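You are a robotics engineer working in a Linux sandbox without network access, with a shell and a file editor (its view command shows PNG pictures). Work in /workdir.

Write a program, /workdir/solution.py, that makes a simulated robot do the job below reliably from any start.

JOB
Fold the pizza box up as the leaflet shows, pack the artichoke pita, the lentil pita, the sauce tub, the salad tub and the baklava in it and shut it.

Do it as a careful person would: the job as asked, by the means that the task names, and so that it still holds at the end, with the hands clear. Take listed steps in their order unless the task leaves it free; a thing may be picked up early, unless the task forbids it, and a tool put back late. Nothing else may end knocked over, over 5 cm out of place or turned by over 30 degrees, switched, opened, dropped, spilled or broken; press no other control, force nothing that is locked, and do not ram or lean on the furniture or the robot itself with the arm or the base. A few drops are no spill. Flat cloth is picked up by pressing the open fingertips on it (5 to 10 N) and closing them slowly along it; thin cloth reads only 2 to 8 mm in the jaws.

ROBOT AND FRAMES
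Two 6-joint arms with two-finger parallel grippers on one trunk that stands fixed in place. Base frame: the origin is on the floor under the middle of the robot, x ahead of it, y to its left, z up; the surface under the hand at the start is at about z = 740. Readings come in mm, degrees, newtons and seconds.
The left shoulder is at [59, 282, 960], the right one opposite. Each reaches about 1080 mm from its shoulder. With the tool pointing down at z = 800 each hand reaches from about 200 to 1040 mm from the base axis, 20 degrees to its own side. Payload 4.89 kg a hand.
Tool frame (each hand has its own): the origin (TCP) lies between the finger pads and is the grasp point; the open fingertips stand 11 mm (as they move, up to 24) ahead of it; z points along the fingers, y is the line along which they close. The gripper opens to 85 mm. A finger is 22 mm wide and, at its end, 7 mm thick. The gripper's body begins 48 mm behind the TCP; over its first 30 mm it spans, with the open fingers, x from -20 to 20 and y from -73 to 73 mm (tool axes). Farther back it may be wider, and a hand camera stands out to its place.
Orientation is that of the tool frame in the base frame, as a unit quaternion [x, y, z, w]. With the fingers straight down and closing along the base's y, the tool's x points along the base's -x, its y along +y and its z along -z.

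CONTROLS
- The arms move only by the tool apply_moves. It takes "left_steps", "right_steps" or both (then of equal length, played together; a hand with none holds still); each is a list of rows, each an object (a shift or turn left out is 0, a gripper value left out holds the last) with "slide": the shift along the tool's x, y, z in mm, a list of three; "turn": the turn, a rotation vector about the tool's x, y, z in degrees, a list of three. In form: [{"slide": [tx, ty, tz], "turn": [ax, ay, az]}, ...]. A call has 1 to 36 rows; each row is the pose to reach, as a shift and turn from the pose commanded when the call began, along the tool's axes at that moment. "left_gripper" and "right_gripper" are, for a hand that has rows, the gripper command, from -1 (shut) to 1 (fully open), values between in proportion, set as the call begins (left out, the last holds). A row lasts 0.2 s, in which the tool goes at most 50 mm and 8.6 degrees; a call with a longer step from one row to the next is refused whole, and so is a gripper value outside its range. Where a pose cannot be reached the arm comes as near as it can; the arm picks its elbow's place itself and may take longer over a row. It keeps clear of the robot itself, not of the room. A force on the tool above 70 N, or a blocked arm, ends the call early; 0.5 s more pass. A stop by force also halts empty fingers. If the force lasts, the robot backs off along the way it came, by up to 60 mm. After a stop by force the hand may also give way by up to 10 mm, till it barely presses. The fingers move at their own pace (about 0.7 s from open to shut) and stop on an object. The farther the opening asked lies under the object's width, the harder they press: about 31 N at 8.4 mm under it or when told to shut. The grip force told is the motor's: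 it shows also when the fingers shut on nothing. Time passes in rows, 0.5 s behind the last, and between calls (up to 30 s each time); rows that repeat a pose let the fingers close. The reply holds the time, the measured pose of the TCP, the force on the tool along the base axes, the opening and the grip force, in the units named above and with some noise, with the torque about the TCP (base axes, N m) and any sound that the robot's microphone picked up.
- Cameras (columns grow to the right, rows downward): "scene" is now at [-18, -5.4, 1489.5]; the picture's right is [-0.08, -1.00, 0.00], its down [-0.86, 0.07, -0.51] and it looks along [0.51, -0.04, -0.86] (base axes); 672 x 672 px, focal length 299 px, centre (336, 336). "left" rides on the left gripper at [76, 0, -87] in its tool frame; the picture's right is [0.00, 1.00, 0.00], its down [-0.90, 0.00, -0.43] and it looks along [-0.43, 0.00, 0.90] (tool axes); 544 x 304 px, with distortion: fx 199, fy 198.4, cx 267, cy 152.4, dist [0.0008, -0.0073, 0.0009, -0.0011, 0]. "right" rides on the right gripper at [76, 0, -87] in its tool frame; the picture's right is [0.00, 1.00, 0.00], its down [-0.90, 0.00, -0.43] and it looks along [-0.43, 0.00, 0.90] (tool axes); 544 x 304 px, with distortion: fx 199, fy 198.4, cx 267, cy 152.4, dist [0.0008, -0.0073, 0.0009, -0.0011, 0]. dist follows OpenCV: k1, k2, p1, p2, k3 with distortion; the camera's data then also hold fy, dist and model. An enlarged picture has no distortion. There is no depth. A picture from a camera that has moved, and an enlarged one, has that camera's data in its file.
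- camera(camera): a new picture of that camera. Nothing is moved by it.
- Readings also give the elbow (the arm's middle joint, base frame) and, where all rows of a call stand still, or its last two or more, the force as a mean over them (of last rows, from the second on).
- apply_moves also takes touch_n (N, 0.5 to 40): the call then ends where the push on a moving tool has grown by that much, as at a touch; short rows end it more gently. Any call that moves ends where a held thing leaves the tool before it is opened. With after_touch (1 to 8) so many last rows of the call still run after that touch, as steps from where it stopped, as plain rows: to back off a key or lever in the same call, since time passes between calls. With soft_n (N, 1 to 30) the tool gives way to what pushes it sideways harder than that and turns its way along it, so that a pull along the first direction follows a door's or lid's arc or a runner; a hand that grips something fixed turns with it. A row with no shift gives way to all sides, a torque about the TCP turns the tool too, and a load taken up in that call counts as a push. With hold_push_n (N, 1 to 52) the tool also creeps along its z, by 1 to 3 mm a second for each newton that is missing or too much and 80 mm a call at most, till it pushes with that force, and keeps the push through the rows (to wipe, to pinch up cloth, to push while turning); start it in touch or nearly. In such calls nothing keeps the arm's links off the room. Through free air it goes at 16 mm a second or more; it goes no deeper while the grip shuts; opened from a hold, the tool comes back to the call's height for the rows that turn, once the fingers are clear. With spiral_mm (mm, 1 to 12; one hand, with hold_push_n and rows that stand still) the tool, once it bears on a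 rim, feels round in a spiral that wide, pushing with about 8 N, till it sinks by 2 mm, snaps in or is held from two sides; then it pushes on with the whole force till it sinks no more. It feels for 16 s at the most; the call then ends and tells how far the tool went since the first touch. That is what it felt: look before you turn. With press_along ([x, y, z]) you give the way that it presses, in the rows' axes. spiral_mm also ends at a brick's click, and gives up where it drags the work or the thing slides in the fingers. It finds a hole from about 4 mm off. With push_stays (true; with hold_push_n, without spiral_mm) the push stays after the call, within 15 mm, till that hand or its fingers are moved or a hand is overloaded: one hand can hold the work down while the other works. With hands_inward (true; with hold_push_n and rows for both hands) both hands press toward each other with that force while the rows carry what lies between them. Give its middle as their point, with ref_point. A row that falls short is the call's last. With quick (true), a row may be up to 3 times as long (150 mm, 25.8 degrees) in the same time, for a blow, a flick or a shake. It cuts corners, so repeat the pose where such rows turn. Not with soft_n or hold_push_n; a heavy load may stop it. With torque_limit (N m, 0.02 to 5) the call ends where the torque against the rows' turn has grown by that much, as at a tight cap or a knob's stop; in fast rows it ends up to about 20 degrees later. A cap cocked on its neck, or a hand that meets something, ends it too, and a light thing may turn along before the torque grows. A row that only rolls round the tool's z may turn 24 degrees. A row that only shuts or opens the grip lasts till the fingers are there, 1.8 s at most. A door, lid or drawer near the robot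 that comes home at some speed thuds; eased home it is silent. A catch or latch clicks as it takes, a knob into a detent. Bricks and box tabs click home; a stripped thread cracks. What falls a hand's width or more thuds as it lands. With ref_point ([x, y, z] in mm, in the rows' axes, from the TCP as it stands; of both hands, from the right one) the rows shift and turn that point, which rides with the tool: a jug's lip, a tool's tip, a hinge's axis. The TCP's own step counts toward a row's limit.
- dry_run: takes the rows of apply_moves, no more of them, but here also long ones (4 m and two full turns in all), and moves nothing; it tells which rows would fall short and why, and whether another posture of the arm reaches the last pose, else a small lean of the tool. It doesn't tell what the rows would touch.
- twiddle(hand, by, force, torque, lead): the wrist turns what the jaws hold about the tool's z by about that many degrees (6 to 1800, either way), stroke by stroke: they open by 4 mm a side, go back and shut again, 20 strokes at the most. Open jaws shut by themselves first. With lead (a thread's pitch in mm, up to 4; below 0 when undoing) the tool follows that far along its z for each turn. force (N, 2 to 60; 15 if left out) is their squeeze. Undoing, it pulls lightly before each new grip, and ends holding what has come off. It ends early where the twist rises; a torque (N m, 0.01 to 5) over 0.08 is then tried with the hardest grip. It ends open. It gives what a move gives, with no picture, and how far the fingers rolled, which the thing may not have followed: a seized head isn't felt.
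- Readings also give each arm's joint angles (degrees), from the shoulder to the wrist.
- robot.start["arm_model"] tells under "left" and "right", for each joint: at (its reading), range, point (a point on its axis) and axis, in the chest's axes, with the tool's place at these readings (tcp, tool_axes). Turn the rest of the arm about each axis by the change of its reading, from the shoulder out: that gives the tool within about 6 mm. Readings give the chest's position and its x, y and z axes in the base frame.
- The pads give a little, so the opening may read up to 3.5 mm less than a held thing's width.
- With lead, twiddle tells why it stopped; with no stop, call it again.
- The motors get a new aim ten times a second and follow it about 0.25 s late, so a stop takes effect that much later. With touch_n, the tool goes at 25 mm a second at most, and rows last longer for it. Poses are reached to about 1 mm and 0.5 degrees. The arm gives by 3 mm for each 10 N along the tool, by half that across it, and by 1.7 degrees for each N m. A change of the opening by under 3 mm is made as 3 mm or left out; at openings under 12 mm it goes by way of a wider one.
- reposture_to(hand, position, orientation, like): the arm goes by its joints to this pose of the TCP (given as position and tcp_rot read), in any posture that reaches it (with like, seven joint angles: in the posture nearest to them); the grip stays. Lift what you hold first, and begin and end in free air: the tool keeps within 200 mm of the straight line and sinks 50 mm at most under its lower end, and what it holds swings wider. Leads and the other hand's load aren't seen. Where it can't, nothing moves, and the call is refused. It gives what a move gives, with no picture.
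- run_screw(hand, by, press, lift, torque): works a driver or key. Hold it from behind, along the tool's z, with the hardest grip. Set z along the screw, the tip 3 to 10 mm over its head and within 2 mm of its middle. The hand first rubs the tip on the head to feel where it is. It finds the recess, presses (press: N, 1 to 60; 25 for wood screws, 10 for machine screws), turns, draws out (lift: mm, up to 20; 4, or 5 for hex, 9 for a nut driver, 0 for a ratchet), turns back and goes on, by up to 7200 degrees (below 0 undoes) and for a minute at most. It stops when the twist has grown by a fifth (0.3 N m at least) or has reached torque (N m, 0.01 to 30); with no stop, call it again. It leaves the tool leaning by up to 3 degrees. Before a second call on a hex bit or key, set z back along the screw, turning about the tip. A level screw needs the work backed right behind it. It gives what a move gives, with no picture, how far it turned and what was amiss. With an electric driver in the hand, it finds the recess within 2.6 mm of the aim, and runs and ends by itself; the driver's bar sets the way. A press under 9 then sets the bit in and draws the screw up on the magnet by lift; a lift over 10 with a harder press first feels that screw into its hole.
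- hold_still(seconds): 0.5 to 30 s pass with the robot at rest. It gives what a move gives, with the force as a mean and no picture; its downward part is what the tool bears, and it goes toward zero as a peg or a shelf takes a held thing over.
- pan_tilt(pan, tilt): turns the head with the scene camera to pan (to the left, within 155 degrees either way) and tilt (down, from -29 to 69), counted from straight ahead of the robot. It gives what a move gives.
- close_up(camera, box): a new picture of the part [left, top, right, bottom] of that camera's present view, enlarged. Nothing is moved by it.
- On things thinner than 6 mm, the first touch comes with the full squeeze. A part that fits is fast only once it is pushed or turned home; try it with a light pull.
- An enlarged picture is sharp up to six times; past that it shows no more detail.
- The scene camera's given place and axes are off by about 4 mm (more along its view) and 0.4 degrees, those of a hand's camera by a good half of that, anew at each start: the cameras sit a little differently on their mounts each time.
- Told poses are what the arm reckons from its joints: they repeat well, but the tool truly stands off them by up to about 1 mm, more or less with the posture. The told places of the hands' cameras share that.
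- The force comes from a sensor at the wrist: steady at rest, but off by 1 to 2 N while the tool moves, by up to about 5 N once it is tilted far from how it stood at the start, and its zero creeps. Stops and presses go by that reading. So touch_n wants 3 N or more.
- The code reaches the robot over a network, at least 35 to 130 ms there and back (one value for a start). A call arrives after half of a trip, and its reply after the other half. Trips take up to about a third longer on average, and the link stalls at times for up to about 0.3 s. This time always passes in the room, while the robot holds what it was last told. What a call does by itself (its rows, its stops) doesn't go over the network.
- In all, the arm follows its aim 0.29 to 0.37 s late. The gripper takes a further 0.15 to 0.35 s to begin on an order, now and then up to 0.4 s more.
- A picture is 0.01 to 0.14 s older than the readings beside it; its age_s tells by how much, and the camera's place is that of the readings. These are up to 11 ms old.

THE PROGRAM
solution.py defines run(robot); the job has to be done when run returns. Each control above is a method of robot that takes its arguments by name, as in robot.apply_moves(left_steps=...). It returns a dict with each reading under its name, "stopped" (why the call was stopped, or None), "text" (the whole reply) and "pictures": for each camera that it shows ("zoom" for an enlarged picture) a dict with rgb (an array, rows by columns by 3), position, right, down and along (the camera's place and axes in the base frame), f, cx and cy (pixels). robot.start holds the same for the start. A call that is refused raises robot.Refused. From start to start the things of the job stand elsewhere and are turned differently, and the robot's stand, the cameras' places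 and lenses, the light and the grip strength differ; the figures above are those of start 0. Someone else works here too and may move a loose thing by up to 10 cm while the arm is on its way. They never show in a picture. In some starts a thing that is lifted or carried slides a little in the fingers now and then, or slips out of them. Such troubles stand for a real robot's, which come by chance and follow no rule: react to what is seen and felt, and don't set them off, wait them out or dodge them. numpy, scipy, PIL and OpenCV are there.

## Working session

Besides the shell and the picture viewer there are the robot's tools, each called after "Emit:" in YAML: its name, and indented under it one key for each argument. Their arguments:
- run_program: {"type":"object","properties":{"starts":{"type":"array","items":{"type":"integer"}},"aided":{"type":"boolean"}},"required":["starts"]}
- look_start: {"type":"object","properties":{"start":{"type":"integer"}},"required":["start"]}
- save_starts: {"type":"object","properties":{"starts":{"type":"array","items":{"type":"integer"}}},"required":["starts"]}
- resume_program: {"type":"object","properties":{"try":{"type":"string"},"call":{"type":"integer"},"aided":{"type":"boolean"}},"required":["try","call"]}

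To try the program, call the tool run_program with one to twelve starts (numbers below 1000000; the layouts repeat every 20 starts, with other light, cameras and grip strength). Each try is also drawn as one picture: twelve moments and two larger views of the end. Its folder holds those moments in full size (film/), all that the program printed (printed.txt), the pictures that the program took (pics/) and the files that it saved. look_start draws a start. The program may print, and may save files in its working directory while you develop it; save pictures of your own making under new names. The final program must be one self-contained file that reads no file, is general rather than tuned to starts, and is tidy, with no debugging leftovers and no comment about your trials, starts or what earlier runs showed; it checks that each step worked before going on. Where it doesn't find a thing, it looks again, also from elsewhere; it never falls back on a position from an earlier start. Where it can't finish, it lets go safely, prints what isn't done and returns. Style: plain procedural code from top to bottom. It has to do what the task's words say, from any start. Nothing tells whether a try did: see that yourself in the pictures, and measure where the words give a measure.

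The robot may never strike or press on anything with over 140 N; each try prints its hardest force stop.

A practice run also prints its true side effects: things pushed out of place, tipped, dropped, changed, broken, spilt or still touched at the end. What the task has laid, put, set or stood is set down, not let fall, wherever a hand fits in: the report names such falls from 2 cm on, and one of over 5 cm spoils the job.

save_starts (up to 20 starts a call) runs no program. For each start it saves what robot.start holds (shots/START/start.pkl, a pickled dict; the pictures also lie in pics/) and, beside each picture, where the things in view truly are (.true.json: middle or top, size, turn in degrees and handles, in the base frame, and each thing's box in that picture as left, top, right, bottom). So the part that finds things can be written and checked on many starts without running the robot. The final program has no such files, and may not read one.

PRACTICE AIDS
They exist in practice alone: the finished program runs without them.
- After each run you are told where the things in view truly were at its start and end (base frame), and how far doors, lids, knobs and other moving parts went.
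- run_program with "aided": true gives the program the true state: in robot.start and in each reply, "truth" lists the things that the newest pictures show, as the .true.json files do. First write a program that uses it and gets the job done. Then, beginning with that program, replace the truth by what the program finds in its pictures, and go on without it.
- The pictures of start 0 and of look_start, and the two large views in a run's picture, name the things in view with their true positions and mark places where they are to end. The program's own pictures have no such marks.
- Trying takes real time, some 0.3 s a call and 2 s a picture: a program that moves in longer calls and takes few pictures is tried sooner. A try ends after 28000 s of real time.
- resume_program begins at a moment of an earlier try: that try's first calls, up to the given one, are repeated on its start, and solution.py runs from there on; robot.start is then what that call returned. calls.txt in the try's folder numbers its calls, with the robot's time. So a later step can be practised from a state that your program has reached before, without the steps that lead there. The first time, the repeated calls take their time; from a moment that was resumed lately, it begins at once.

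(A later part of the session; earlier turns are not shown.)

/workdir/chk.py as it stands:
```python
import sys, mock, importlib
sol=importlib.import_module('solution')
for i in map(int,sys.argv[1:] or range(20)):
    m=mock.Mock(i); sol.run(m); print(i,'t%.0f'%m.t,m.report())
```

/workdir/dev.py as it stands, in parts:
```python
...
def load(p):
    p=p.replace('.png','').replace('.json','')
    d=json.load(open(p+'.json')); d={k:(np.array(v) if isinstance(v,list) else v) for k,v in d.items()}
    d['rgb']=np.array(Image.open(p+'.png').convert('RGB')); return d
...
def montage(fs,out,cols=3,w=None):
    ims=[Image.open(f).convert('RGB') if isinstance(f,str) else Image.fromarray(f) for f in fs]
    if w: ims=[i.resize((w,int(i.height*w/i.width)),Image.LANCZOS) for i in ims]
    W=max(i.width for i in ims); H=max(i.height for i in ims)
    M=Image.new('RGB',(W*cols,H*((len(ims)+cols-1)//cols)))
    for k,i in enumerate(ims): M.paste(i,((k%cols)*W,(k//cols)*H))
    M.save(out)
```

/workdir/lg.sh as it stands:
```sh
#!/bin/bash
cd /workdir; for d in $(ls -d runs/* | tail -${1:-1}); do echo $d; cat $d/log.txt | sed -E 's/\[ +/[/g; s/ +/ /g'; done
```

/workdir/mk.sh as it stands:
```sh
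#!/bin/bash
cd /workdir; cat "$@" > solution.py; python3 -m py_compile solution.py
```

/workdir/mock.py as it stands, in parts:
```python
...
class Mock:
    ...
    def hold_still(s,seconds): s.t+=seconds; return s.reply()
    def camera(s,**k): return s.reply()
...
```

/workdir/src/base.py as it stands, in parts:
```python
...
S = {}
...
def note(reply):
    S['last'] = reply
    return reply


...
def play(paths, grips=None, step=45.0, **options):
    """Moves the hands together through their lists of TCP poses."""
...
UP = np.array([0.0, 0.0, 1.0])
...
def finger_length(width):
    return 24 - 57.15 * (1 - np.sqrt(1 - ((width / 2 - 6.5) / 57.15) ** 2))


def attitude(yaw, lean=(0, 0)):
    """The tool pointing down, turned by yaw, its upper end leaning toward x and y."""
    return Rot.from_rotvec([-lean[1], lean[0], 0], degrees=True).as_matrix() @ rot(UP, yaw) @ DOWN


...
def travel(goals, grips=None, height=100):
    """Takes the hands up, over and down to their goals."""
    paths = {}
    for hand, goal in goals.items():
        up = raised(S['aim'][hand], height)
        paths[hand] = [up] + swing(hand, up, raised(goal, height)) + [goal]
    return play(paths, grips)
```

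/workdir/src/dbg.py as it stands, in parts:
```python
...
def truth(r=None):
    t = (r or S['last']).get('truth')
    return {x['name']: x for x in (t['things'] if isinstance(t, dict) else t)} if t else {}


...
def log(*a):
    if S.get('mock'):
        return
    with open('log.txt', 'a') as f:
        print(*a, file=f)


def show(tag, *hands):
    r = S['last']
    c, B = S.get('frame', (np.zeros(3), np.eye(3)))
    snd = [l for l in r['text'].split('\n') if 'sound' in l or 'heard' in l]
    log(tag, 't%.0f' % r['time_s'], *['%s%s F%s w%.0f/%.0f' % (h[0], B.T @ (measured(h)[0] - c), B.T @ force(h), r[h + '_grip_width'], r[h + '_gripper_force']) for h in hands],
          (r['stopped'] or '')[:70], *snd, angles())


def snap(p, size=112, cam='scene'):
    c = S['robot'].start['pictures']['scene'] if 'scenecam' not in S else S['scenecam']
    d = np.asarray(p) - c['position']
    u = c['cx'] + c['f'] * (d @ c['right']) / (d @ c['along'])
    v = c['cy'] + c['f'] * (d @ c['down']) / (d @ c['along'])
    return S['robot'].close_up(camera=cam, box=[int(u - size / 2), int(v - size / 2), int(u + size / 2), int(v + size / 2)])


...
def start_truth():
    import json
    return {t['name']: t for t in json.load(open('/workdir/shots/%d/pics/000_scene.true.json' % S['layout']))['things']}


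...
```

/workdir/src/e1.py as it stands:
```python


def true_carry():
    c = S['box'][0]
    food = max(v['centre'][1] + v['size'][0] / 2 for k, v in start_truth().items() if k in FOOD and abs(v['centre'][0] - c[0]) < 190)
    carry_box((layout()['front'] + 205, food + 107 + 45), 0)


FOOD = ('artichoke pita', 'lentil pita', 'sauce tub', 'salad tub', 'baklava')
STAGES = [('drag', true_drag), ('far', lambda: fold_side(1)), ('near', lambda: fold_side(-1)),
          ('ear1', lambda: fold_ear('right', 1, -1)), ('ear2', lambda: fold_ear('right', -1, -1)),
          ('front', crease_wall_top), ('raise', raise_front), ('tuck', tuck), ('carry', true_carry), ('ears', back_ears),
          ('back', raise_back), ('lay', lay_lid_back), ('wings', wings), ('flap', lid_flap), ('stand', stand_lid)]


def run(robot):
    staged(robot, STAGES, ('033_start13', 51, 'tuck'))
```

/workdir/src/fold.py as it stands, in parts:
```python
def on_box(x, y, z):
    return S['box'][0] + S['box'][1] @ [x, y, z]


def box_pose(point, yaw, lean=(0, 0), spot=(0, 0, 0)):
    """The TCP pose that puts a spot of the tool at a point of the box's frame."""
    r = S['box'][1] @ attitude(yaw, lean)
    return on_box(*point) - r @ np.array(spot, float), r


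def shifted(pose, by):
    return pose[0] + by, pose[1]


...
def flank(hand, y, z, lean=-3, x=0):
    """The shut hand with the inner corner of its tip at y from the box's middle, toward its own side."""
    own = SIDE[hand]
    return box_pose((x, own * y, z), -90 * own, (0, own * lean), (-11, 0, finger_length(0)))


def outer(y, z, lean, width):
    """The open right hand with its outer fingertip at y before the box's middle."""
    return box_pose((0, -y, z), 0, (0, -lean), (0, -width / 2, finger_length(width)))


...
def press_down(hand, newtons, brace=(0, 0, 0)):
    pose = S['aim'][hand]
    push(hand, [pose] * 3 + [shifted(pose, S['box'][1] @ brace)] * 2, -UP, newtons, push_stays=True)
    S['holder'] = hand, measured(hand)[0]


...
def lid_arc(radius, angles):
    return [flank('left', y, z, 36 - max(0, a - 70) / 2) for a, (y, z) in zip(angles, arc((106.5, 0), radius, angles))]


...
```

```bash
cd /workdir; ./lg.sh
```

```text
runs/034_start13
== tuck from call 51
pull t111 r[1.1 -99.1 31.8] F[4.7 7.5 0.3] w20/23 l[1.9 17.5 28.3] F[-7.4 4.3 47.5] w0/13 fw=89 iw=89 lbe=-35 lfe=90 ls=89 rbe=-34 rfe=90 rs=89 wt=79 box 478,105,741 y-7 t0
pull t112 r[1. -104.3 31.9] F[4.3 4.5 1.9] w9/23 l[1.9 17.1 28.3] F[-7.4 2.9 47.1] w0/13 fw=90 iw=109 lbe=-35 lfe=90 ls=89 rbe=-34 rfe=90 rs=89 wt=72 box 478,104,741 y-7 t0
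pinched t114 r[1.2 -103.3 32.1] F[0.6 -1.1 5.4] w9/23 fw=90 iw=108 lbe=-35 lfe=90 ls=89 rbe=-34 rfe=90 rs=89 wt=73 box 478,105,741 y-7 t0
== carry from call 56
carried t116 r[51.8 -193.5 31.5] F[-1. 2.8 5.5] w9/23 fw=90 iw=107 lbe=-35 lfe=90 ls=89 rbe=-34 rfe=90 rs=89 wt=74 box 505,10,742 y0 t0
 #58 heard: click, click
open t119 r[52.2 -195.1 94.8] F[0.3 1.4 -0.8] w30/0 heard: click, click fw=90 iw=98 lbe=-35 lfe=90 ls=89 rbe=-34 rfe=90 rs=89 wt=81 box 505,10,742 y0 t0
== ears from call 58
squeezed t134 l[99.2 77.2 54.9] F[0.8 -4. -0.2] w8/17 fw=90 iw=98 lbe=-35 lfe=90 ls=89 rbe=172 rfe=90 rs=89 wt=81 box 505,10,741 y0 t0
free t137 l[97. 120.4 86.7] F[0.2 -0.4 -1.1] w50/0 fw=90 iw=98 lbe=-35 lfe=90 ls=89 rbe=92 rfe=90 rs=89 wt=81 box 505,10,741 y0 t0
 #71 right hand out of reach, approached as far as the arm can: row 5 (row 5: the arm would meet the other arm; short by 6.0 mm and 0.0 degrees)
squeezed t149 r[-97.5 77.2 53.2] F[5.1 2.6 0.3] w8/18 fw=90 iw=98 lbe=172 lfe=90 ls=89 rbe=92 rfe=90 rs=89 wt=81 box 507,9,745 y1 t2
 #73 right hand out of reach, approached as far as the arm can: row 4 (row 4: the arm would meet the other arm; short by 7.0 mm and 0.0 degrees) | the left forearm leant on something, up to 20 N
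free t152 r[-90.1 96.6 53.6] F[1.1 0.3 0. ] w50/0 fw=90 iw=98 lbe=118 lfe=90 ls=89 rbe=92 rfe=90 rs=88 wt=81 box 508,10,746 y1 t2
 #74 the left forearm leant on something, up to 12 N
== back from call 74
edge t160 l[-0.7 415.2 24.6] F[-0.5 13.9 6.5] w0/13 fw=90 iw=98 lbe=94 lfe=90 ls=89 rbe=92 rfe=90 rs=89 wt=81 box 508,7,741 y1 t0
pried t161 l[-1. 414.7 39.4] F[0.8 11.9 -0.2] w0/13 fw=90 iw=98 lbe=94 lfe=90 ls=89 rbe=92 rfe=90 rs=89 wt=81 box 508,7,741 y1 t0
under t163 l[0.5 416.6 44.9] F[-0.9 29.2 2.2] w0/13 fw=90 iw=98 lbe=94 lfe=90 ls=89 rbe=92 rfe=90 rs=89 wt=81 box 510,-2,741 y2 t0
up t168 l[0.1 77.9 293.6] F[-0.4 -0.5 -0.8] w0/16 fw=90 iw=98 lbe=94 lfe=90 ls=89 rbe=92 rfe=90 rs=89 wt=81 box 510,0,741 y2 t0
rest t172 l[-0.4 346.2 310.9] F[-0.5 -0.6 -0.9] w0/17 fw=90 iw=98 lbe=94 lfe=90 ls=89 rbe=92 rfe=90 rs=89 wt=81 box 510,0,741 y2 t0
== lay from call 81
laid t176 l[40.2 239.8 34.4] F[-0. -1.3 -1.4] w0/16 fw=90 iw=98 lbe=94 lfe=90 ls=89 rfe=90 rs=89 wt=81 box 510,0,741 y2 t0
tray t178 l[40.5 240. 27.9] F[2.3 -4.6 44.4] w0/13 fw=90 iw=98 lbe=94 lfe=90 ls=89 rbe=92 rs=89 wt=81 box 510,0,742 y2 t0
== wings from call 84
edge t183 r[-125.8 234.5 25.5] F[-12.6 -0.7 5.6] w33/7 lbe=94 lfe=90 ls=89 lf=8 rbe=92 rs=89 box 510,0,742 y2 t0
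edge t185 r[-124.8 234.6 25.1] F[-16.7 -2.2 6.3] w34/9 lbe=94 lfe=90 ls=89 lf=8 rbe=92 rs=89 box 510,0,742 y2 t0
edge t186 r[-124.4 234.6 25.1] F[-19. -1.3 4.7] w34/10 lbe=94 lfe=90 ls=89 lf=8 rbe=92 rs=89 box 510,0,742 y2 t0
pried t188 r[-103.5 234.5 63.1] F[-15.4 -4.4 15. ] w34/9 lbe=94 lfe=90 llw=58 ls=89 lf=8 rbe=92 rs=89 box 511,0,742 y2 t0
flat t192 r[-50.3 225.8 35.4] F[0.2 0.4 4.6] w30/0 l[40.7 240. 27.9] F[2.5 -1.6 44.9] w0/13 lbe=94 lfe=90 llw=171 ls=89 lf=8 rbe=92 rs=89 box 511,0,742 y2 t0
free t195 r[-97.1 226. 86.8] F[0.4 0.9 -1.2] w30/0 lbe=94 lfe=90 llw=88 ls=89 lf=8 rbe=92 rs=89 box 511,0,742 y2 t0
edge t204 l[128.5 225.9 27.2] F[21.8 0.7 -0.3] w35/11 lbe=94 llw=88 ls=89 lf=8 rbe=92 rfe=90 rlw=3 rs=89 box 511,0,742 y2 t0
pried t207 l[106.6 225.7 64.4] F[12.4 1.5 8.8] w33/7 lbe=94 llw=88 ls=89 lf=8 rbe=92 rfe=90 rlw=61 rs=89 box 511,0,742 y2 t0
flat t210 l[51.4 234.2 35. ] F[1.6 0. 4.9] w31/1 r[-45. 231.7 28.2] F[-11.7 -6.3 45.3] w0/13 iw=98 lbe=94 llw=88 ls=89 lf=8 rbe=92 rlw=172 rs=89 box 511,0,742 y2 t0
free t212 l[97.6 234.6 87.9] F[-1. -0.5 -0.7] w30/0 iw=98 lbe=94 llw=88 ls=89 lf=8 rbe=92 rlw=89 rs=89 box 511,0,742 y2 t0
== flap from call 99
edge t217 l[-33.8 415.5 25.2] F[0.1 30. 3.2] w0/13 iw=98 lbe=94 lfe=90 llw=88 ls=89 lf=8 rbe=92 rlw=89 rs=89 box 511,-1,742 y1 t0
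edge t218 l[-33.8 415.8 24.7] F[0.5 17.5 2.7] w0/13 iw=98 lbe=94 lfe=90 llw=88 ls=89 lf=8 rbe=92 rlw=89 rs=89 box 511,-1,742 y1 t0
pried t220 l[-34.9 391.9 59.8] F[1.1 4.5 0.8] w0/13 iw=98 lbe=94 lfe=90 llw=88 ls=89 lf=65 rbe=92 rlw=89 rs=89 box 511,-1,742 y1 t0
flap t224 l[-33.8 366.7 50.4] F[-0.6 3.8 -0.8] w0/13 iw=98 lbe=94 lfe=90 llw=88 ls=89 lf=115 rbe=92 rlw=89 rs=89 box 511,-1,742 y1 t0
free t225 l[-33.2 425.4 31.4] F[-1.1 -2. -0.1] w0/18 iw=98 lbe=94 lfe=90 llw=88 ls=89 lf=58 rbe=92 rlw=89 rs=89 box 511,-1,742 y1 t0
== stand from call 105
released t228 r[-44.2 170.7 115.4] F[0.1 0.7 -0.8] w0/18 iw=98 lbe=94 llw=88 ls=89 lf=58 rbe=92 rlw=89 rs=89 wt=81 box 514,-2,742 y1 t0
up t237 l[0.7 72.5 247.8] F[-0.9 0.7 -0.1] w0/12 bw=90 fw=90 iw=98 lbe=94 lfe=90 ls=89 l=16 lf=58 rfe=90 rs=89 wt=81 box 514,-2,741 y1 t0
rest t242 l[0.3 334.4 126.7] F[-0.9 -1. -1.1] w0/18 fw=90 iw=98 lbe=94 lfe=90 ls=89 l=2 lf=58 rbe=92 rfe=90 rs=89 wt=81 box 514,-2,741 y1 t0
== end at call 111
```

View /workdir/runs/034_start13/film.png

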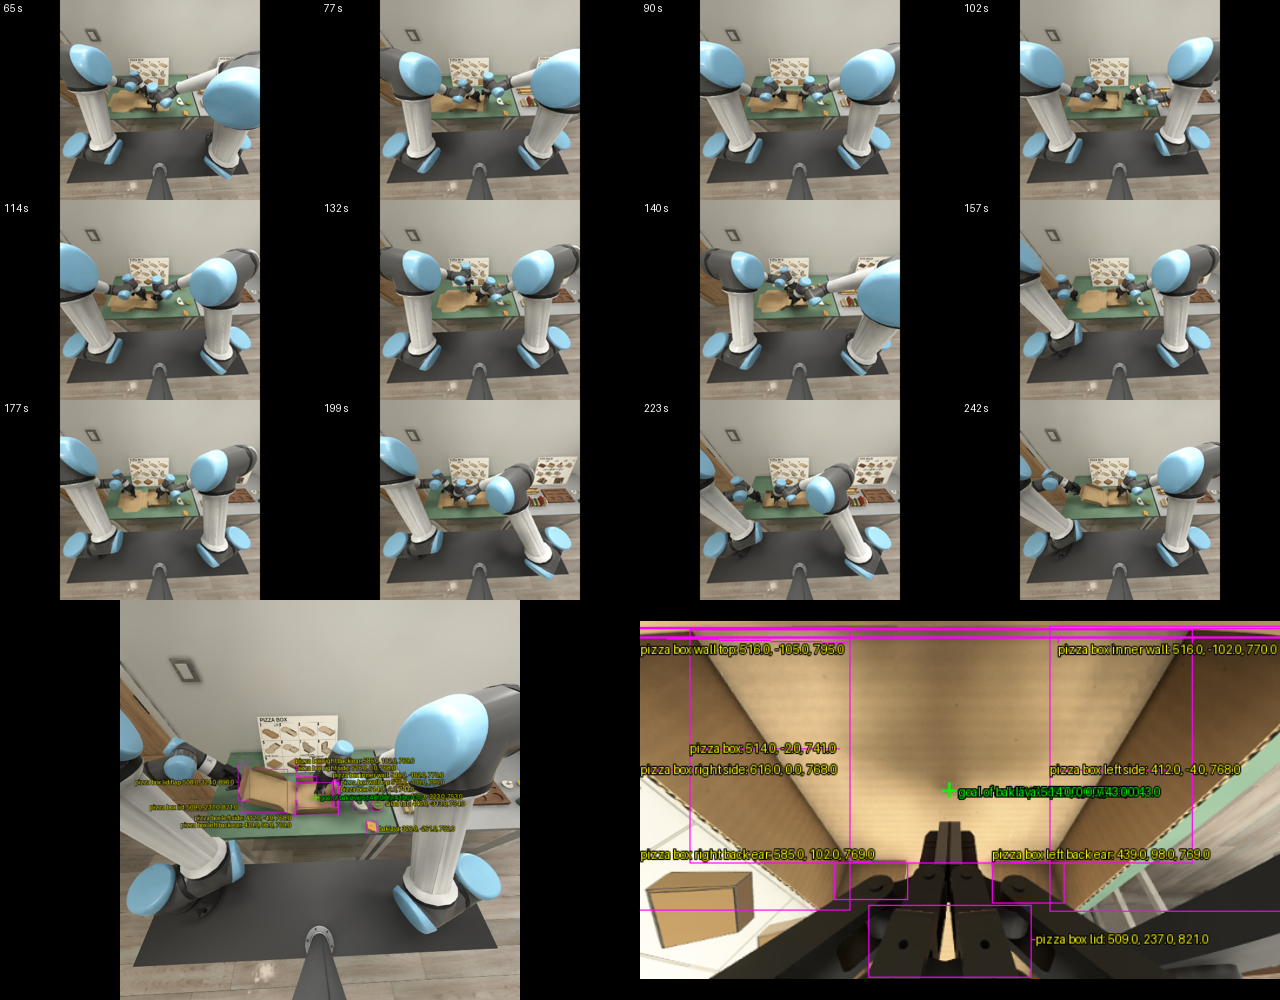

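```bash
cd /workdir
python3 - <<'E'
import json
for i in range(20):
    th={}
    for c in ['scene','left','right']:
        for t in json.load(open(f'shots/{i}/pics/000_{c}.true.json'))['things']: th[t['name']]=t
    e=json.load(open('edges.json'))[str(i)]
    f=lambda n:(' %s(%d,%d,%d)'%(n[:3],*th[n]['centre'][:2],th[n]['yaw']) if n in th else ' -')
    print(i,e,''.join(f(n) for n in ('pizza box','artichoke pita','lentil pita','sauce tub','salad tub','baklava','box leaflet')))
th=json.load(open('shots/13/pics/000_scene.true.json'))['things']
for t in th:
    if any(k in t['name'] for k in ('pita','tub','bakl')): print(t)
E
```

```text
0 {'front': 250, 'left': 658.0, 'yaw': 0.0}  piz(386,204,-5) art(648,-231,-21) len(489,-89,-167) sau(323,-197,-92) sal(368,-106,-119) bak(536,-181,7) box(729,102,-93)
1 {'front': 250, 'left': 652.0, 'yaw': 0.0}  piz(417,197,0) art(369,-51,12) len(520,-71,17) sau(285,-171,54) sal(524,-193,119) bak(439,-168,91) box(739,124,-92)
2 {'front': 250, 'left': 638.3052978515625, 'yaw': -0.23578643798828125}  piz(464,195,8) art(287,-55,11) len(436,-108,111) sau(326,-156,93) sal(429,-221,103) bak(621,-207,139) box(732,247,-86)
3 {'front': 350, 'left': 743.0791625976562, 'yaw': -0.3350677490234375}  piz(535,320,-17) art(490,16,85) len(774,-58,-15) sau(441,-106,-103) sal(637,-86,162) bak(641,61,-157) box(832,280,-91)
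4 {'front': 200, 'left': 597.9999084472656, 'yaw': 0.0}  piz(404,194,7) art(335,-127,162) len(426,-259,148) sau(287,-234,143) sal(598,-247,112) bak(499,-85,-97) box(689,141,-91)
5 {'front': 250, 'left': 625.9999084472656, 'yaw': 0.0}  piz(441,239,-7) art(382,-73,-141) len(514,-59,159) sau(430,-182,-127) sal(624,-176,18) bak(331,-216,-88) box(746,169,-91)
6 {'front': 250, 'left': 599.9999084472656, 'yaw': 0.0}  piz(433,172,24) art(396,-131,29) len(560,-93,3) sau(455,-248,166) sal(294,-111,-82) bak(566,-201,34) box(737,129,-89)
7 {'front': 200, 'left': 696.8830718994141, 'yaw': -0.32646942138671875}  piz(400,198,-7) art(368,-64,-79) len(548,-67,171) sau(358,-174,29) sal(571,-164,65) bak(241,3,-9) box(690,309,-88)
8 {'front': 250, 'left': 645.9999084472656, 'yaw': 0.0}  piz(394,210,3) art(409,-108,100) len(303,-68,-8) sau(334,-228,8) sal(646,-123,141) bak(550,-116,29) box(739,222,-87)
9 {'front': 550, 'left': 635.5163879394531, 'yaw': -0.5280609130859375}  piz(708,218,24) art(701,-125,-57) len(902,-81,-22) sau(555,-202,-31) sal(651,-234,-158) bak(884,-206,-54) -
10 {'front': 250, 'left': 705.4168853759766, 'yaw': -0.6560287475585938}  piz(477,271,4) art(366,-8,161) len(478,-19,-105) sau(349,-133,-149) sal(462,-153,95) bak(603,-117,162) box(749,239,-90)
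11 {'front': 300, 'left': 632.7493286132812, 'yaw': 0.434050589799881}  piz(471,209,-15) art(342,-61,140) len(669,-159,82) sau(537,-211,-108) sal(455,-199,79) bak(514,-77,48) box(787,193,-90)
12 {'front': 200, 'left': 594.0, 'yaw': 0.0}  piz(391,146,-4) art(347,-140,177) len(505,-127,37) sau(319,-222,22) sal(473,-237,-52) bak(436,-334,81) box(680,158,-91)
13 {'front': 300, 'left': 548.4816589355469, 'yaw': -0.14324188232421875}  piz(457,77,-6) art(458,-223,18) len(670,-278,-161) sau(651,-170,-88) sal(440,-313,88) bak(326,-261,-149) box(794,80,-90)
14 {'front': 300, 'left': 593.0859985351562, 'yaw': 0.21620947122573853}  piz(453,136,-13) art(420,-125,0) len(550,-126,-23) sau(414,-222,-40) sal(546,-238,18) bak(695,-205,-95) -
15 {'front': 350, 'left': 644.3626098632812, 'yaw': -0.13140869140625}  piz(529,215,21) art(397,-61,64) len(585,-89,-94) sau(666,-114,-159) sal(423,-213,-106) bak(540,-235,-91) box(835,171,-90)
16 {'front': 300, 'left': 692.0, 'yaw': 0.0}  piz(476,277,19) art(350,-7,119) len(522,-61,121) sau(476,-166,91) sal(364,-128,4) bak(665,-43,-152) box(777,255,-90)
17 {'front': 250, 'left': 688.4565887451172, 'yaw': -0.1600494384765625}  piz(473,303,9) art(312,-40,-105) len(549,27,178) sau(326,-154,28) sal(429,-34,99) bak(652,-83,173) box(745,224,-91)
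18 {'front': 300, 'left': 644.9508666992188, 'yaw': 0.18909430503845215}  piz(503,153,12) art(338,-38,31) len(489,-151,129) sau(383,-139,123) sal(550,-287,28) bak(606,-163,168) -
19 {'front': 250, 'left': 648.0, 'yaw': 0.0}  piz(446,197,0) art(426,-183,-98) len(610,-133,-125) sau(310,-203,160) sal(484,-77,154) bak(586,-239,-179) box(731,221,-89)
{'name': 'artichoke pita', 'centre': [458.0, -223.0, 753.0], 'size': [100.0, 54.0, 26.0], 'yaw': 18.0, 'tilt': 0, 'foot_top_z': [740.0, 766.0], 'box': [391, 327, 416, 355]}
{'name': 'lentil pita', 'centre': [670.0, -278.0, 753.0], 'size': [100.0, 54.0, 26.0], 'yaw': -161.0, 'tilt': 0, 'foot_top_z': [740.0, 766.0], 'box': [394, 281, 416, 304]}
{'name': 'sauce tub', 'centre': [651.0, -170.0, 754.0], 'size': [53.0, 53.0, 28.0], 'yaw': -88.0, 'tilt': 0, 'foot_top_z': [740.0, 768.0], 'box': [369, 287, 385, 303]}
{'name': 'salad tub', 'centre': [440.0, -313.0, 754.0], 'size': [53.0, 53.0, 28.0], 'yaw': 88.0, 'tilt': 0, 'foot_top_z': [740.0, 768.0], 'box': [423, 336, 442, 354]}
{'name': 'baklava', 'centre': [326.0, -261.0, 752.0], 'size': [68.0, 46.0, 24.0], 'yaw': -149.0, 'tilt': 0, 'foot_top_z': [740.0, 764.0], 'box': [413, 371, 431, 392]}
```

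View /workdir/pics/lay.png

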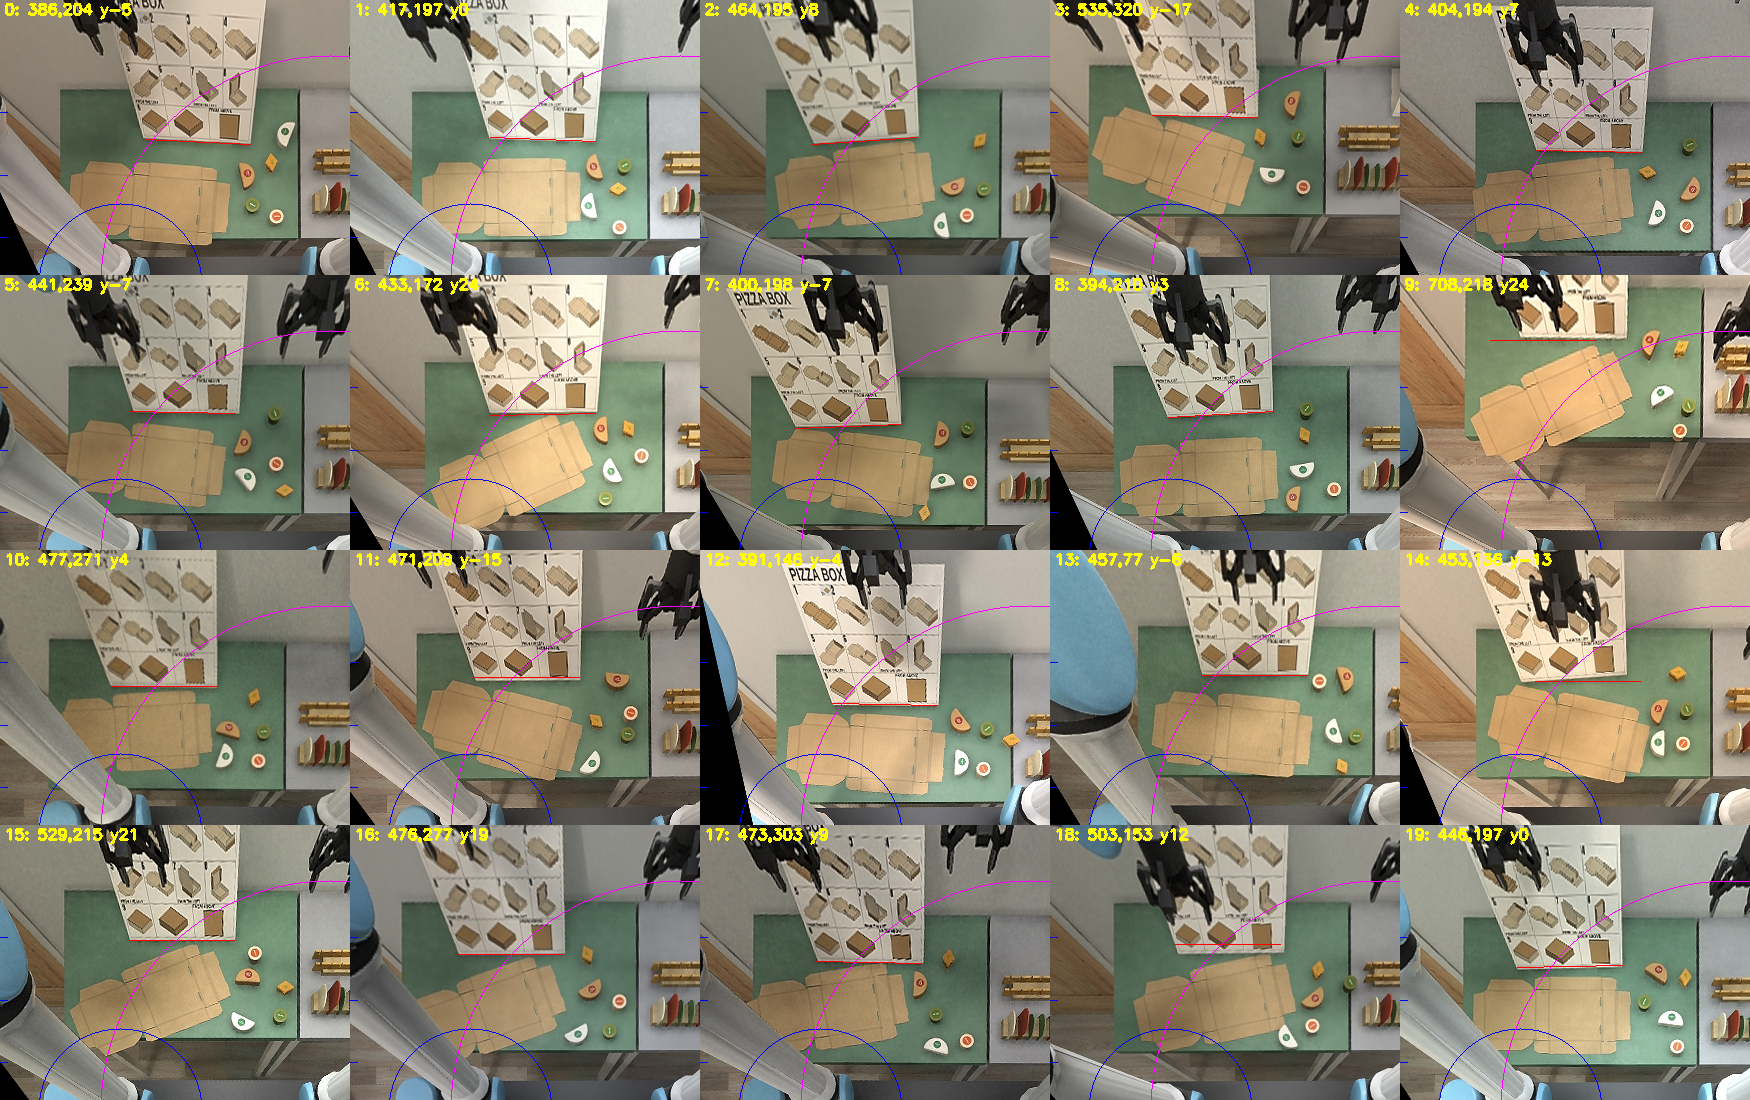

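```bash
cd /workdir; cat > src/pack.py <<'E'


FOODS = {
    'baklava': dict(width=38, height=24, place=(50, 0), closing=56),
    'sauce tub': dict(width=53, height=28, place=(44, 59), closing=0),
    'salad tub': dict(width=53, height=28, place=(44, -57), closing=0),
    'artichoke pita': dict(width=54, height=26, place=(-35, 41), closing=90),
    'lentil pita': dict(width=54, height=26, place=(-35, -39), closing=90)}


def box_yaw():
    return np.degrees(np.arctan2(S['box'][1][1, 0], S['box'][1][0, 0]))


def near_turn(angle, to):
    return to + (angle - to + 90) % 180 - 90


def pick(name, centre, closing):
    hand, food = 'right', FOODS[name]
    width = food['width']
    pose = np.array([centre[0], centre[1], S['table'] + 4 + finger_length(width)]), attitude(near_turn(closing - 90, 45))
    travel({hand: shifted(pose, UP * 50)}, {hand: 85}, 120)
    S['robot'].camera(camera=hand)
    play({hand: [pose]})
    for w in (width + 4, width + 1, width - 2):
        play({hand: [pose] * 3}, {hand: w})
        show('grip %d' % w, hand)
        if S['last'][hand + '_gripper_force'] > 3:
            break
    S['carrying'] = True
    play({hand: [shifted(pose, UP * 95)]})
    show('lifted', hand)


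def put(name):
    hand, food = 'right', FOODS[name]
    width = food['width']
    pose = box_pose((*food['place'], 7 + finger_length(width)), near_turn(food['closing'] - 90, 45))
    travel({hand: shifted(pose, UP * 8)}, None, 120)
    play({hand: [shifted(pose, -UP * 2)]}, touch_n=3)
    show('down', hand)
    S['carrying'] = False
    play({hand: [S['aim'][hand]] * 3 + [shifted(S['aim'][hand], UP * 90)]}, {hand: width + 8})
    show('put', hand)
    log(name, {k: (np.round(S['box'][1].T @ (v['centre'] - S['box'][0])), v['yaw']) for k, v in truth().items() if k in FOODS})


def shut_lid():
    hand, helper = 'right', 'left'

    def on_lid(along, angle, lean=30):
        a = np.radians(angle)
        return flank(helper, 106.5 - along * np.cos(a) + 2 * np.sin(a), 54.5 + along * np.sin(a) + 2 * np.cos(a), lean)

    def corner(y, z, lean, width=50):
        return box_pose((0, y, z), 0, (0, -lean), (0, -width / 2, finger_length(width)))

    travel({hand: flank(hand, 100, 62, 30), helper: lid_arc(235, [15])[0]}, {hand: 0, helper: 0}, 80)
    press_down(hand, 8)
    play({helper: lid_arc(235, range(24, 91, 11)) + [on_lid(s, a) for s, a in [(170, 80), (155, 68), (140, 56), (125, 44), (112, 34), (105, 26)]]})
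    show('lowered', hand, helper)
    S['robot'].camera(camera=hand)
    snap(on_box(0, 0, 50))
    play({hand: [flank(hand, 135, 85, 30), corner(-165, 130, 25), corner(-125, 170, 25)]})
    play({hand: [corner(-125, 170, 25)] * 3 + [corner(-120, 130, 25), corner(-122, 105, 25)]}, {hand: 50})
    show('caught', hand, helper)
    play({helper: [shifted(S['aim'][helper], UP * 25), flank(helper, 135, 100, 15), flank(helper, 125, 38, 10), flank(helper, 108, 38, 10)]})
    show('stop', hand, helper)
    snap(on_box(0, 0, 50))
    for y, z in [(-112, 90), (-102, 80), (-94, 76)]:
        play({hand: [corner(y, z, 25)] * 2})
        show('bend', hand, helper)
    play({hand: [corner(-94, 58, 25)] * 2})
    show('in', hand, helper)
    snap(on_box(0, 0, 50))
    play({hand: [corner(-104, 60, 20), corner(-108, 62, 8), corner(-108, 58, 0), corner(-108, 56, 0), corner(-108, 56, 0)]})
    show('shut', hand, helper)
    play({hand: [shifted(S['aim'][hand], UP * 100)], helper: [flank(helper, 140, 50, 10), flank(helper, 160, 150, 10)]})
    show('free', hand, helper)
    note(S['robot'].hold_still(seconds=10))
    show('later', hand)
    snap(on_box(0, 0, 50))
E
python3 - <<'E'
import re
s=open('/workdir/src/e1.py').read()
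s=s.replace("FOOD = (","""def true_pack():
    travel({'left': flank('left', 380, 100, 20)})
    for name in FOODS:
        t = start_truth()[name]
        pick(name, t['centre'], t['yaw'] + (56 if name == 'baklava' else 90))
        put(name)


FOOD = (""").replace("('stand', stand_lid)]","('stand', stand_lid),\n          ('pack', true_pack), ('shut', shut_lid)]").replace("('033_start13', 51, 'tuck')","('034_start13', 111, 'pack')")
open('/workdir/src/e1.py','w').write(s)
E
./mk.sh src/base.py src/fold.py src/pack.py src/dbg.py src/e1.py; python3 chk.py 13
```

```text
13 t359 ears arms -2 w2/body #75; back arms 1 w2/w2 #79
```

```bash
cd /workdir; python3 - <<'E'
s=open('/workdir/src/pack.py').read()
a=s.index("    def corner("); b=s.index("    travel({hand: flank(hand, 100")
s=s[:a]+'''    def corner(y, angle, lean=12, width=70):
        """One fingertip on the lid, open by angle, and the other at y before the flap."""
        b = np.radians(lean)
        z = 56 + (106.5 - y - width * np.cos(b)) * np.tan(np.radians(angle)) - width * np.sin(b)
        return outer(-y, z, lean, width)

'''+s[b:]
a=s.index("    play({hand: [flank(hand, 135, 85"); b=s.index("    play({hand: [shifted(S['aim'][hand], UP * 100)]")
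s=s[:a]+'''    play({hand: [flank(hand, 135, 80, 30), flank(hand, 150, 160, 20), shifted(corner(-135, 26), UP * 50)]})
    play({hand: [shifted(corner(-135, 26), UP * 50)] * 3 + [corner(-128, 26), corner(-126, 21)]}, {hand: 70})
    show('caught', hand, helper)
    play({helper: [shifted(S['aim'][helper], UP * 15), flank(helper, 135, 100, 15), flank(helper, 125, 38, 10), flank(helper, 108, 38, 10)]})
    show('stop', hand, helper)
    snap(on_box(0, 0, 50))
    for y, angle in [(-115, 18), (-103, 16), (-91, 15), (-93, 9)]:
        play({hand: [corner(y, angle)] * 2})
        show('bend', hand, helper)
    snap(on_box(0, 0, 50))
    play({hand: [corner(-105, 7, 8), corner(-120, 5, 5), corner(-122, 2, 3), corner(-122, -0.5, 3), corner(-122, -0.5, 3)]})
    show('shut', hand, helper)
'''+s[b:]
open('/workdir/src/pack.py','w').write(s)
E
./mk.sh src/base.py src/fold.py src/pack.py src/dbg.py src/e1.py; python3 chk.py 13
```

```text
13 t359 ears arms -2 w2/body #75; back arms 1 w2/w2 #79
```

Emit:
resume_program:
  try: "034_start13"
  call: 111
  aided: true

```text
start 13: the program crashed; ended at 344 s after 56 calls; force stops 0; side effects: lunch box front is still touched; lunch box roll is still touched; lunch box lid is still touched; picture: runs/035_start13/film.png
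truly, at the start (base frame, mm): pizza box middle [457.0, 77.0, 741.0], turned -6.0 degrees; artichoke pita middle [458.0, -223.0, 753.0], turned 18.0 degrees; pizza box inside top [457.0, 79.0, 743.0], turned -6.0 degrees; lentil pita middle [670.0, -278.0, 753.0], turned -161.0 degrees; sauce tub middle [651.0, -170.0, 754.0], turned -88.0 degrees; salad tub middle [440.0, -313.0, 754.0], turned 88.0 degrees; baklava middle [326.0, -261.0, 752.0], turned -149.0 degrees; box leaflet middle [794.0, 80.0, 873.0], turned -90.0 degrees; pizza box right side middle [584.0, 65.0, 741.0], turned to 0.0 degrees (shut 90.0, open 0.0); pizza box right front ear middle [571.0, -67.0, 741.0], turned to -0.0 degrees (shut 90.0, open 0.0); pizza box right back ear middle [597.0, 197.0, 741.0], turned to 0.0 degrees (shut 90.0, open 0.0); tall divider middle [430.0, -505.0, 790.0], turned 0.0 degrees; medium divider middle [430.0, -465.0, 782.0], turned 0.0 degrees; slotted comb middle [566.0, -565.0, 764.0], turned -90.0 degrees; short divider middle [430.0, -545.0, 774.0], turned 0.0 degrees; slotted comb middle [614.0, -565.0, 764.0], turned -90.0 degrees
truly, at the end (base frame, mm): pizza box middle [516.0, -3.0, 741.0], turned 1.0 degrees; artichoke pita middle [478.0, 37.0, 756.0], turned 1.0 degrees; lentil pita middle [480.0, -42.0, 756.0], turned -179.0 degrees; sauce tub middle [559.0, 56.0, 757.0], turned -90.0 degrees; salad tub middle [559.0, -59.0, 757.0], turned 91.0 degrees; baklava middle [566.0, -2.0, 755.0], turned -179.0 degrees; pizza box wall top middle [518.0, -106.0, 795.0], turned to 81.0 degrees (shut 90.0, open 0.0); pizza box lid middle [516.0, 11.0, 838.0], turned to 64.0 degrees (shut 90.0, open 0.0); pizza box front wall middle [518.0, -110.0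, 768.0], turned to 90.0 degrees (shut 90.0, open 0.0); pizza box inner wall middle [518.0, -102.0, 769.0], turned to 98.1 degrees (shut 90.0, open 0.0); pizza box lid flap middle [518.0, -99.0, 870.0], turned to 57.3 degrees (shut 90.0, open 0.0); pizza box right lid wing middle [614.0, 1.0, 821.0], turned to 89.0 degrees (shut 90.0, open 0.0); pizza box left lid wing middle [419.0, -3.0, 821.0], turned to 88.2 degrees (shut 90.0, open 0.0); pizza box back wall middle [514.0, 103.0, 768.0], turned to 90.5 degrees (shut 90.0, open 0.0); pizza box right back ear middle [587.0, 101.0, 769.0], turned to 91.6 degrees (shut 90.0, open 0.0); pizza box left back ear middle [441.0, 97.0, 769.0], turned to 93.6 degrees (shut 90.0, open 0.0)
truly, parts that move: pizza box right side turns from 90 (shut) to 0 (open) degrees: 0 at the start, 0 to 90.2 on the way, 88.7 at the end; pizza box right front ear turns from 90 (shut) to 0 (open) degrees: -0 at the start, -0 to -0 on the way, -0 at the end; pizza box right back ear turns from 90 (shut) to 0 (open) degrees: 0 at the start, 0 to 91.7 on the way, 91.6 at the end; pizza box inner wall turns from 90 (shut) to 0 (open) degrees: 53.6 at the start, 53.6 to 108.7 on the way, 98.1 at the end; pizza box front wall turns from 90 (shut) to 0 (open) degrees: 90.4 at the start, 88.9 to 90.4 on the way, 90 at the end; pizza box wall top turns from 90 (shut) to 0 (open) degrees: 96.4 at the start, 71.5 to 96.4 on the way, 81 at the end; pizza box left front ear turns from 90 (shut) to 0 (open) degrees: 91.8 at the start, 89.5 to 91.8 on the way, 89.9 at the end; pizza box left side turns from 90 (shut) to 0 (open) degrees: 90.2 at the start, 88.6 to 90.2 on the way, 88.7 at the end
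Traceback (most recent call last):
  File "solution.py", line 635, in run
    staged(robot, STAGES, ('034_start13', 111, 'pack'))
    ~~~~~~^^^^^^^^^^^^^^^^^^^^^^^^^^^^^^^^^^^^^^^^^^^^^
  File "solution.py", line 585, in staged
    fn()
    ~~^^
  File "solution.py", line 473, in shut_lid
    snap(on_box(0, 0, 50))
    ~~~~^^^^^^^^^^^^^^^^^^
  File "solution.py", line 525, in snap
    c = S['robot'].start['pictures']['scene'] if 'scenecam' not in S else S['scenecam']
        ~~~~~~~~~~~~~~~~~~~~~~~~~~~~^^^^^^^^^
KeyError: 'scene'
```

```bash
cd /workdir; ./lg.sh | sed -E 's/ (fw|iw|lbe|lfe|ls|rbe|rfe|rs|wt|llw|rlw|lf)=[0-9]+//g'; ls runs/035_start13 runs/035_start13/pics; sed -i "s/S\['robot'\].start\['pictures'\]\['scene'\] if 'scenecam' not in S else S\['scenecam'\]/S['robot'].camera(camera='scene')['pictures']['scene']/" src/dbg.py
```

```text
runs/035_start13
== pack from call 111
grip 42 t251 r[-193. -254.9 26.9] F[0.8 0.4 0.1] w42/0 bw=26 l=2 box 514,-2,741 y1 t0
grip 39 t252 r[-193. -254.9 26.9] F[0.8 0.5 0.4] w40/0 bw=26 l=2 box 514,-2,741 y1 t0
 #118 stopped in row 3 (right hand): the held thing left the tool; the commanded pose is now the measured one
grip 36 t257 r[-192.5 -255.8 26.7] F[0.5 0.4 0.8] w37/2 bw=26 l=2 box 514,-2,741 y1 t0
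lifted t258 r[-192.7 -255.9 122.1] F[0.2 1. -0.2] w37/2 bw=26 l=2 box 514,-2,741 y1 t0
 #122 stopped in row 1 (right hand): the force on the tool changed by as much as was asked; the commanded pose now lies on the row's line, as far along as the tool got
down t262 r[50.1 0.1 29.1] F[0.3 0.6 0.7] w37/2 stopped in row 1 (right hand): the force on the tool changed by as muc bw=26 l=2 box 514,-2,741 y1 t0
put t264 r[50.6 0.2 119.6] F[1.2 0.7 0.2] w46/0 bw=26 l=2 box 514,-2,741 y1 t0
baklava {'artichoke pita': (array([-60., -220., 13.]), 18.0), 'salad tub': (array([-79., -310., 14.]), 88.0), 'baklava': (array([51., 0., 15.]), -179.0)}
grip 57 t272 r[133.8 -170.1 24.2] F[0.4 0.6 0.2] w57/0 bw=26 l=2 box 514,-2,741 y1 t0
grip 54 t274 r[133.8 -170.1 24.2] F[0.4 0.9 0.7] w54/0 bw=26 l=2 box 514,-2,741 y1 t0
grip 51 t275 r[133.7 -170.1 24.5] F[0.5 0.7 0.7] w52/22 bw=26 l=2 box 514,-2,741 y1 t0
lifted t276 r[134. -170.3 118.9] F[0.9 1.2 -0.7] w52/22 bw=26 l=2 box 514,-2,741 y1 t0
 #132 stopped in row 1 (right hand): the force on the tool changed by as much as was asked; the commanded pose now lies on the row's line, as far along as the tool got
down t281 r[44.2 58.9 27.4] F[0.6 0.6 0.8] w52/22 stopped in row 1 (right hand): the force on the tool changed by as muc bw=26 l=2 box 514,-2,741 y1 t0
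put t282 r[44. 59.6 117.5] F[0.3 0.9 -0.4] w61/0 bw=25 l=2 box 516,-2,741 y1 t0
sauce tub {'artichoke pita': (array([-60., -220., 13.]), 18.0), 'lentil pita': (array([151., -279., 13.]), -161.0), 'sauce tub': (array([46., 58., 17.]), -90.0), 'salad tub': (array([-79., -310., 14.]), 88.0), 'baklava': (array([52., 0., 15.]), -179.0)}
grip 57 t289 r[-79.1 -309.7 25.8] F[0.4 0.7 0.1] w57/0 bw=25 l=2 box 516,-2,741 y1 t0
grip 54 t290 r[-79.1 -309.7 25.8] F[0.7 0.9 0.4] w54/0 bw=25 l=2 box 516,-2,741 y1 t0
grip 51 t292 r[-79.1 -309.7 26.1] F[0.4 0.8 0.3] w52/23 bw=25 l=2 box 516,-2,741 y1 t0
lifted t293 r[-79.3 -309.8 121.5] F[-0.1 0.6 -0.3] w52/22 bw=25 l=2 box 516,-2,741 y1 t0
 #142 stopped in row 1 (right hand): the force on the tool changed by as much as was asked; the commanded pose now lies on the row's line, as far along as the tool got
down t298 r[43.8 -56.7 29.1] F[0.9 1.2 1. ] w52/22 stopped in row 1 (right hand): the force on the tool changed by as muc bw=25 l=2 box 516,-2,741 y1 t0
put t299 r[43.7 -56.8 119. ] F[1.1 0.7 -0.7] w61/0 bw=25 l=2 box 516,-2,741 y1 t0
salad tub {'artichoke pita': (array([-60., -220., 13.]), 18.0), 'lentil pita': (array([151., -279., 13.]), -161.0), 'salad tub': (array([44., -57., 17.]), 91.0), 'baklava': (array([52., 0., 15.]), -179.0)}
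grip 58 t307 r[-59.8 -219.9 23.6] F[0.5 0.9 0.3] w58/0 bw=25 l=2 box 516,-2,741 y1 t0
grip 55 t308 r[-59.8 -219.9 23.6] F[0.4 0.5 0.2] w55/0 bw=25 l=2 box 516,-2,741 y1 t0
grip 52 t309 r[-59.8 -219.9 23.8] F[0.6 0.5 1.1] w53/2 bw=25 l=2 box 516,-2,741 y1 t0
lifted t311 r[-60.7 -220.3 118.3] F[1.1 0.8 -1.1] w53/2 bw=25 l=2 box 516,-2,741 y1 t0
 #152 stopped in row 1 (right hand): the force on the tool changed by as much as was asked; the commanded pose now lies on the row's line, as far along as the tool got
down t315 r[-35. 40.4 26.2] F[1. 0.8 0.2] w53/2 stopped in row 1 (right hand): the force on the tool changed by as muc bw=25 l=2 box 516,-2,741 y1 t0
put t317 r[-34.9 40.3 116.2] F[0.6 0.9 -0.1] w62/0 bw=25 l=2 box 516,-2,741 y1 t0
artichoke pita {'artichoke pita': (array([-35., 41., 16.]), 1.0), 'lentil pita': (array([151., -279., 13.]), -161.0), 'salad tub': (array([44., -57., 17.]), 91.0), 'baklava': (array([52., 0., 15.]), -179.0)}
grip 58 t324 r[150.3 -278.7 23.7] F[1.1 1.1 0.3] w58/0 bw=25 l=2 box 516,-2,741 y1 t0
grip 55 t325 r[150.3 -278.8 23.7] F[1.3 1.3 0.2] w55/0 bw=25 l=2 box 516,-2,741 y1 t0
grip 52 t327 r[150.3 -278.7 23.9] F[1.2 1.2 0.6] w53/2 bw=25 l=2 box 516,-2,741 y1 t0
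lifted t328 r[150.6 -279. 119.1] F[0.6 0.9 -0.5] w53/2 bw=25 l=2 box 516,-2,741 y1 t0
down t332 r[-35.5 -38.7 26.7] F[0.8 0.6 1.5] w53/2 bw=25 l=2 box 516,-2,741 y1 t0
put t334 r[-35.8 -38.6 116.1] F[1.2 1.3 -0.2] w62/0 bw=25 l=2 box 516,-3,741 y1 t0
lentil pita {'artichoke pita': (array([-35., 40., 16.]), 1.0), 'lentil pita': (array([-35., -39., 16.]), -179.0), 'salad tub': (array([44., -58., 17.]), 91.0), 'baklava': (array([52., -1., 15.]), -179.0)}
== shut from call 163
lowered t344 r[-0.1 -121.8 73.9] F[0.3 -1.2 8.7] w0/13 l[1.2 34.7 117.4] F[-0.7 -1.6 1.4] w0/13 bw=90 l=64 box 516,-3,741 y1 t0
runs/035_start13:
calls.txt
film
film.png
log.txt
pics
printed.txt
solution.py
state_163.pkl

runs/035_start13/pics:
149_right.json
149_right.png
162_right.json
162_right.png
173_right.json
173_right.png
184_right.json
184_right.png
195_right.json
195_right.png
208_right.json
208_right.png
```

```bash
cd /workdir; sed -i "s/('034_start13', 111, 'pack')/('035_start13', 163, 'shut')/" src/e1.py; ./mk.sh src/base.py src/fold.py src/pack.py src/dbg.py src/e1.py; python3 -c "
import dev
dev.montage(['runs/035_start13/pics/%d_right.png'%i for i in (149,162,173,184,195,208)],'pics/m.png',3)"
```

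```text
(no output)
```

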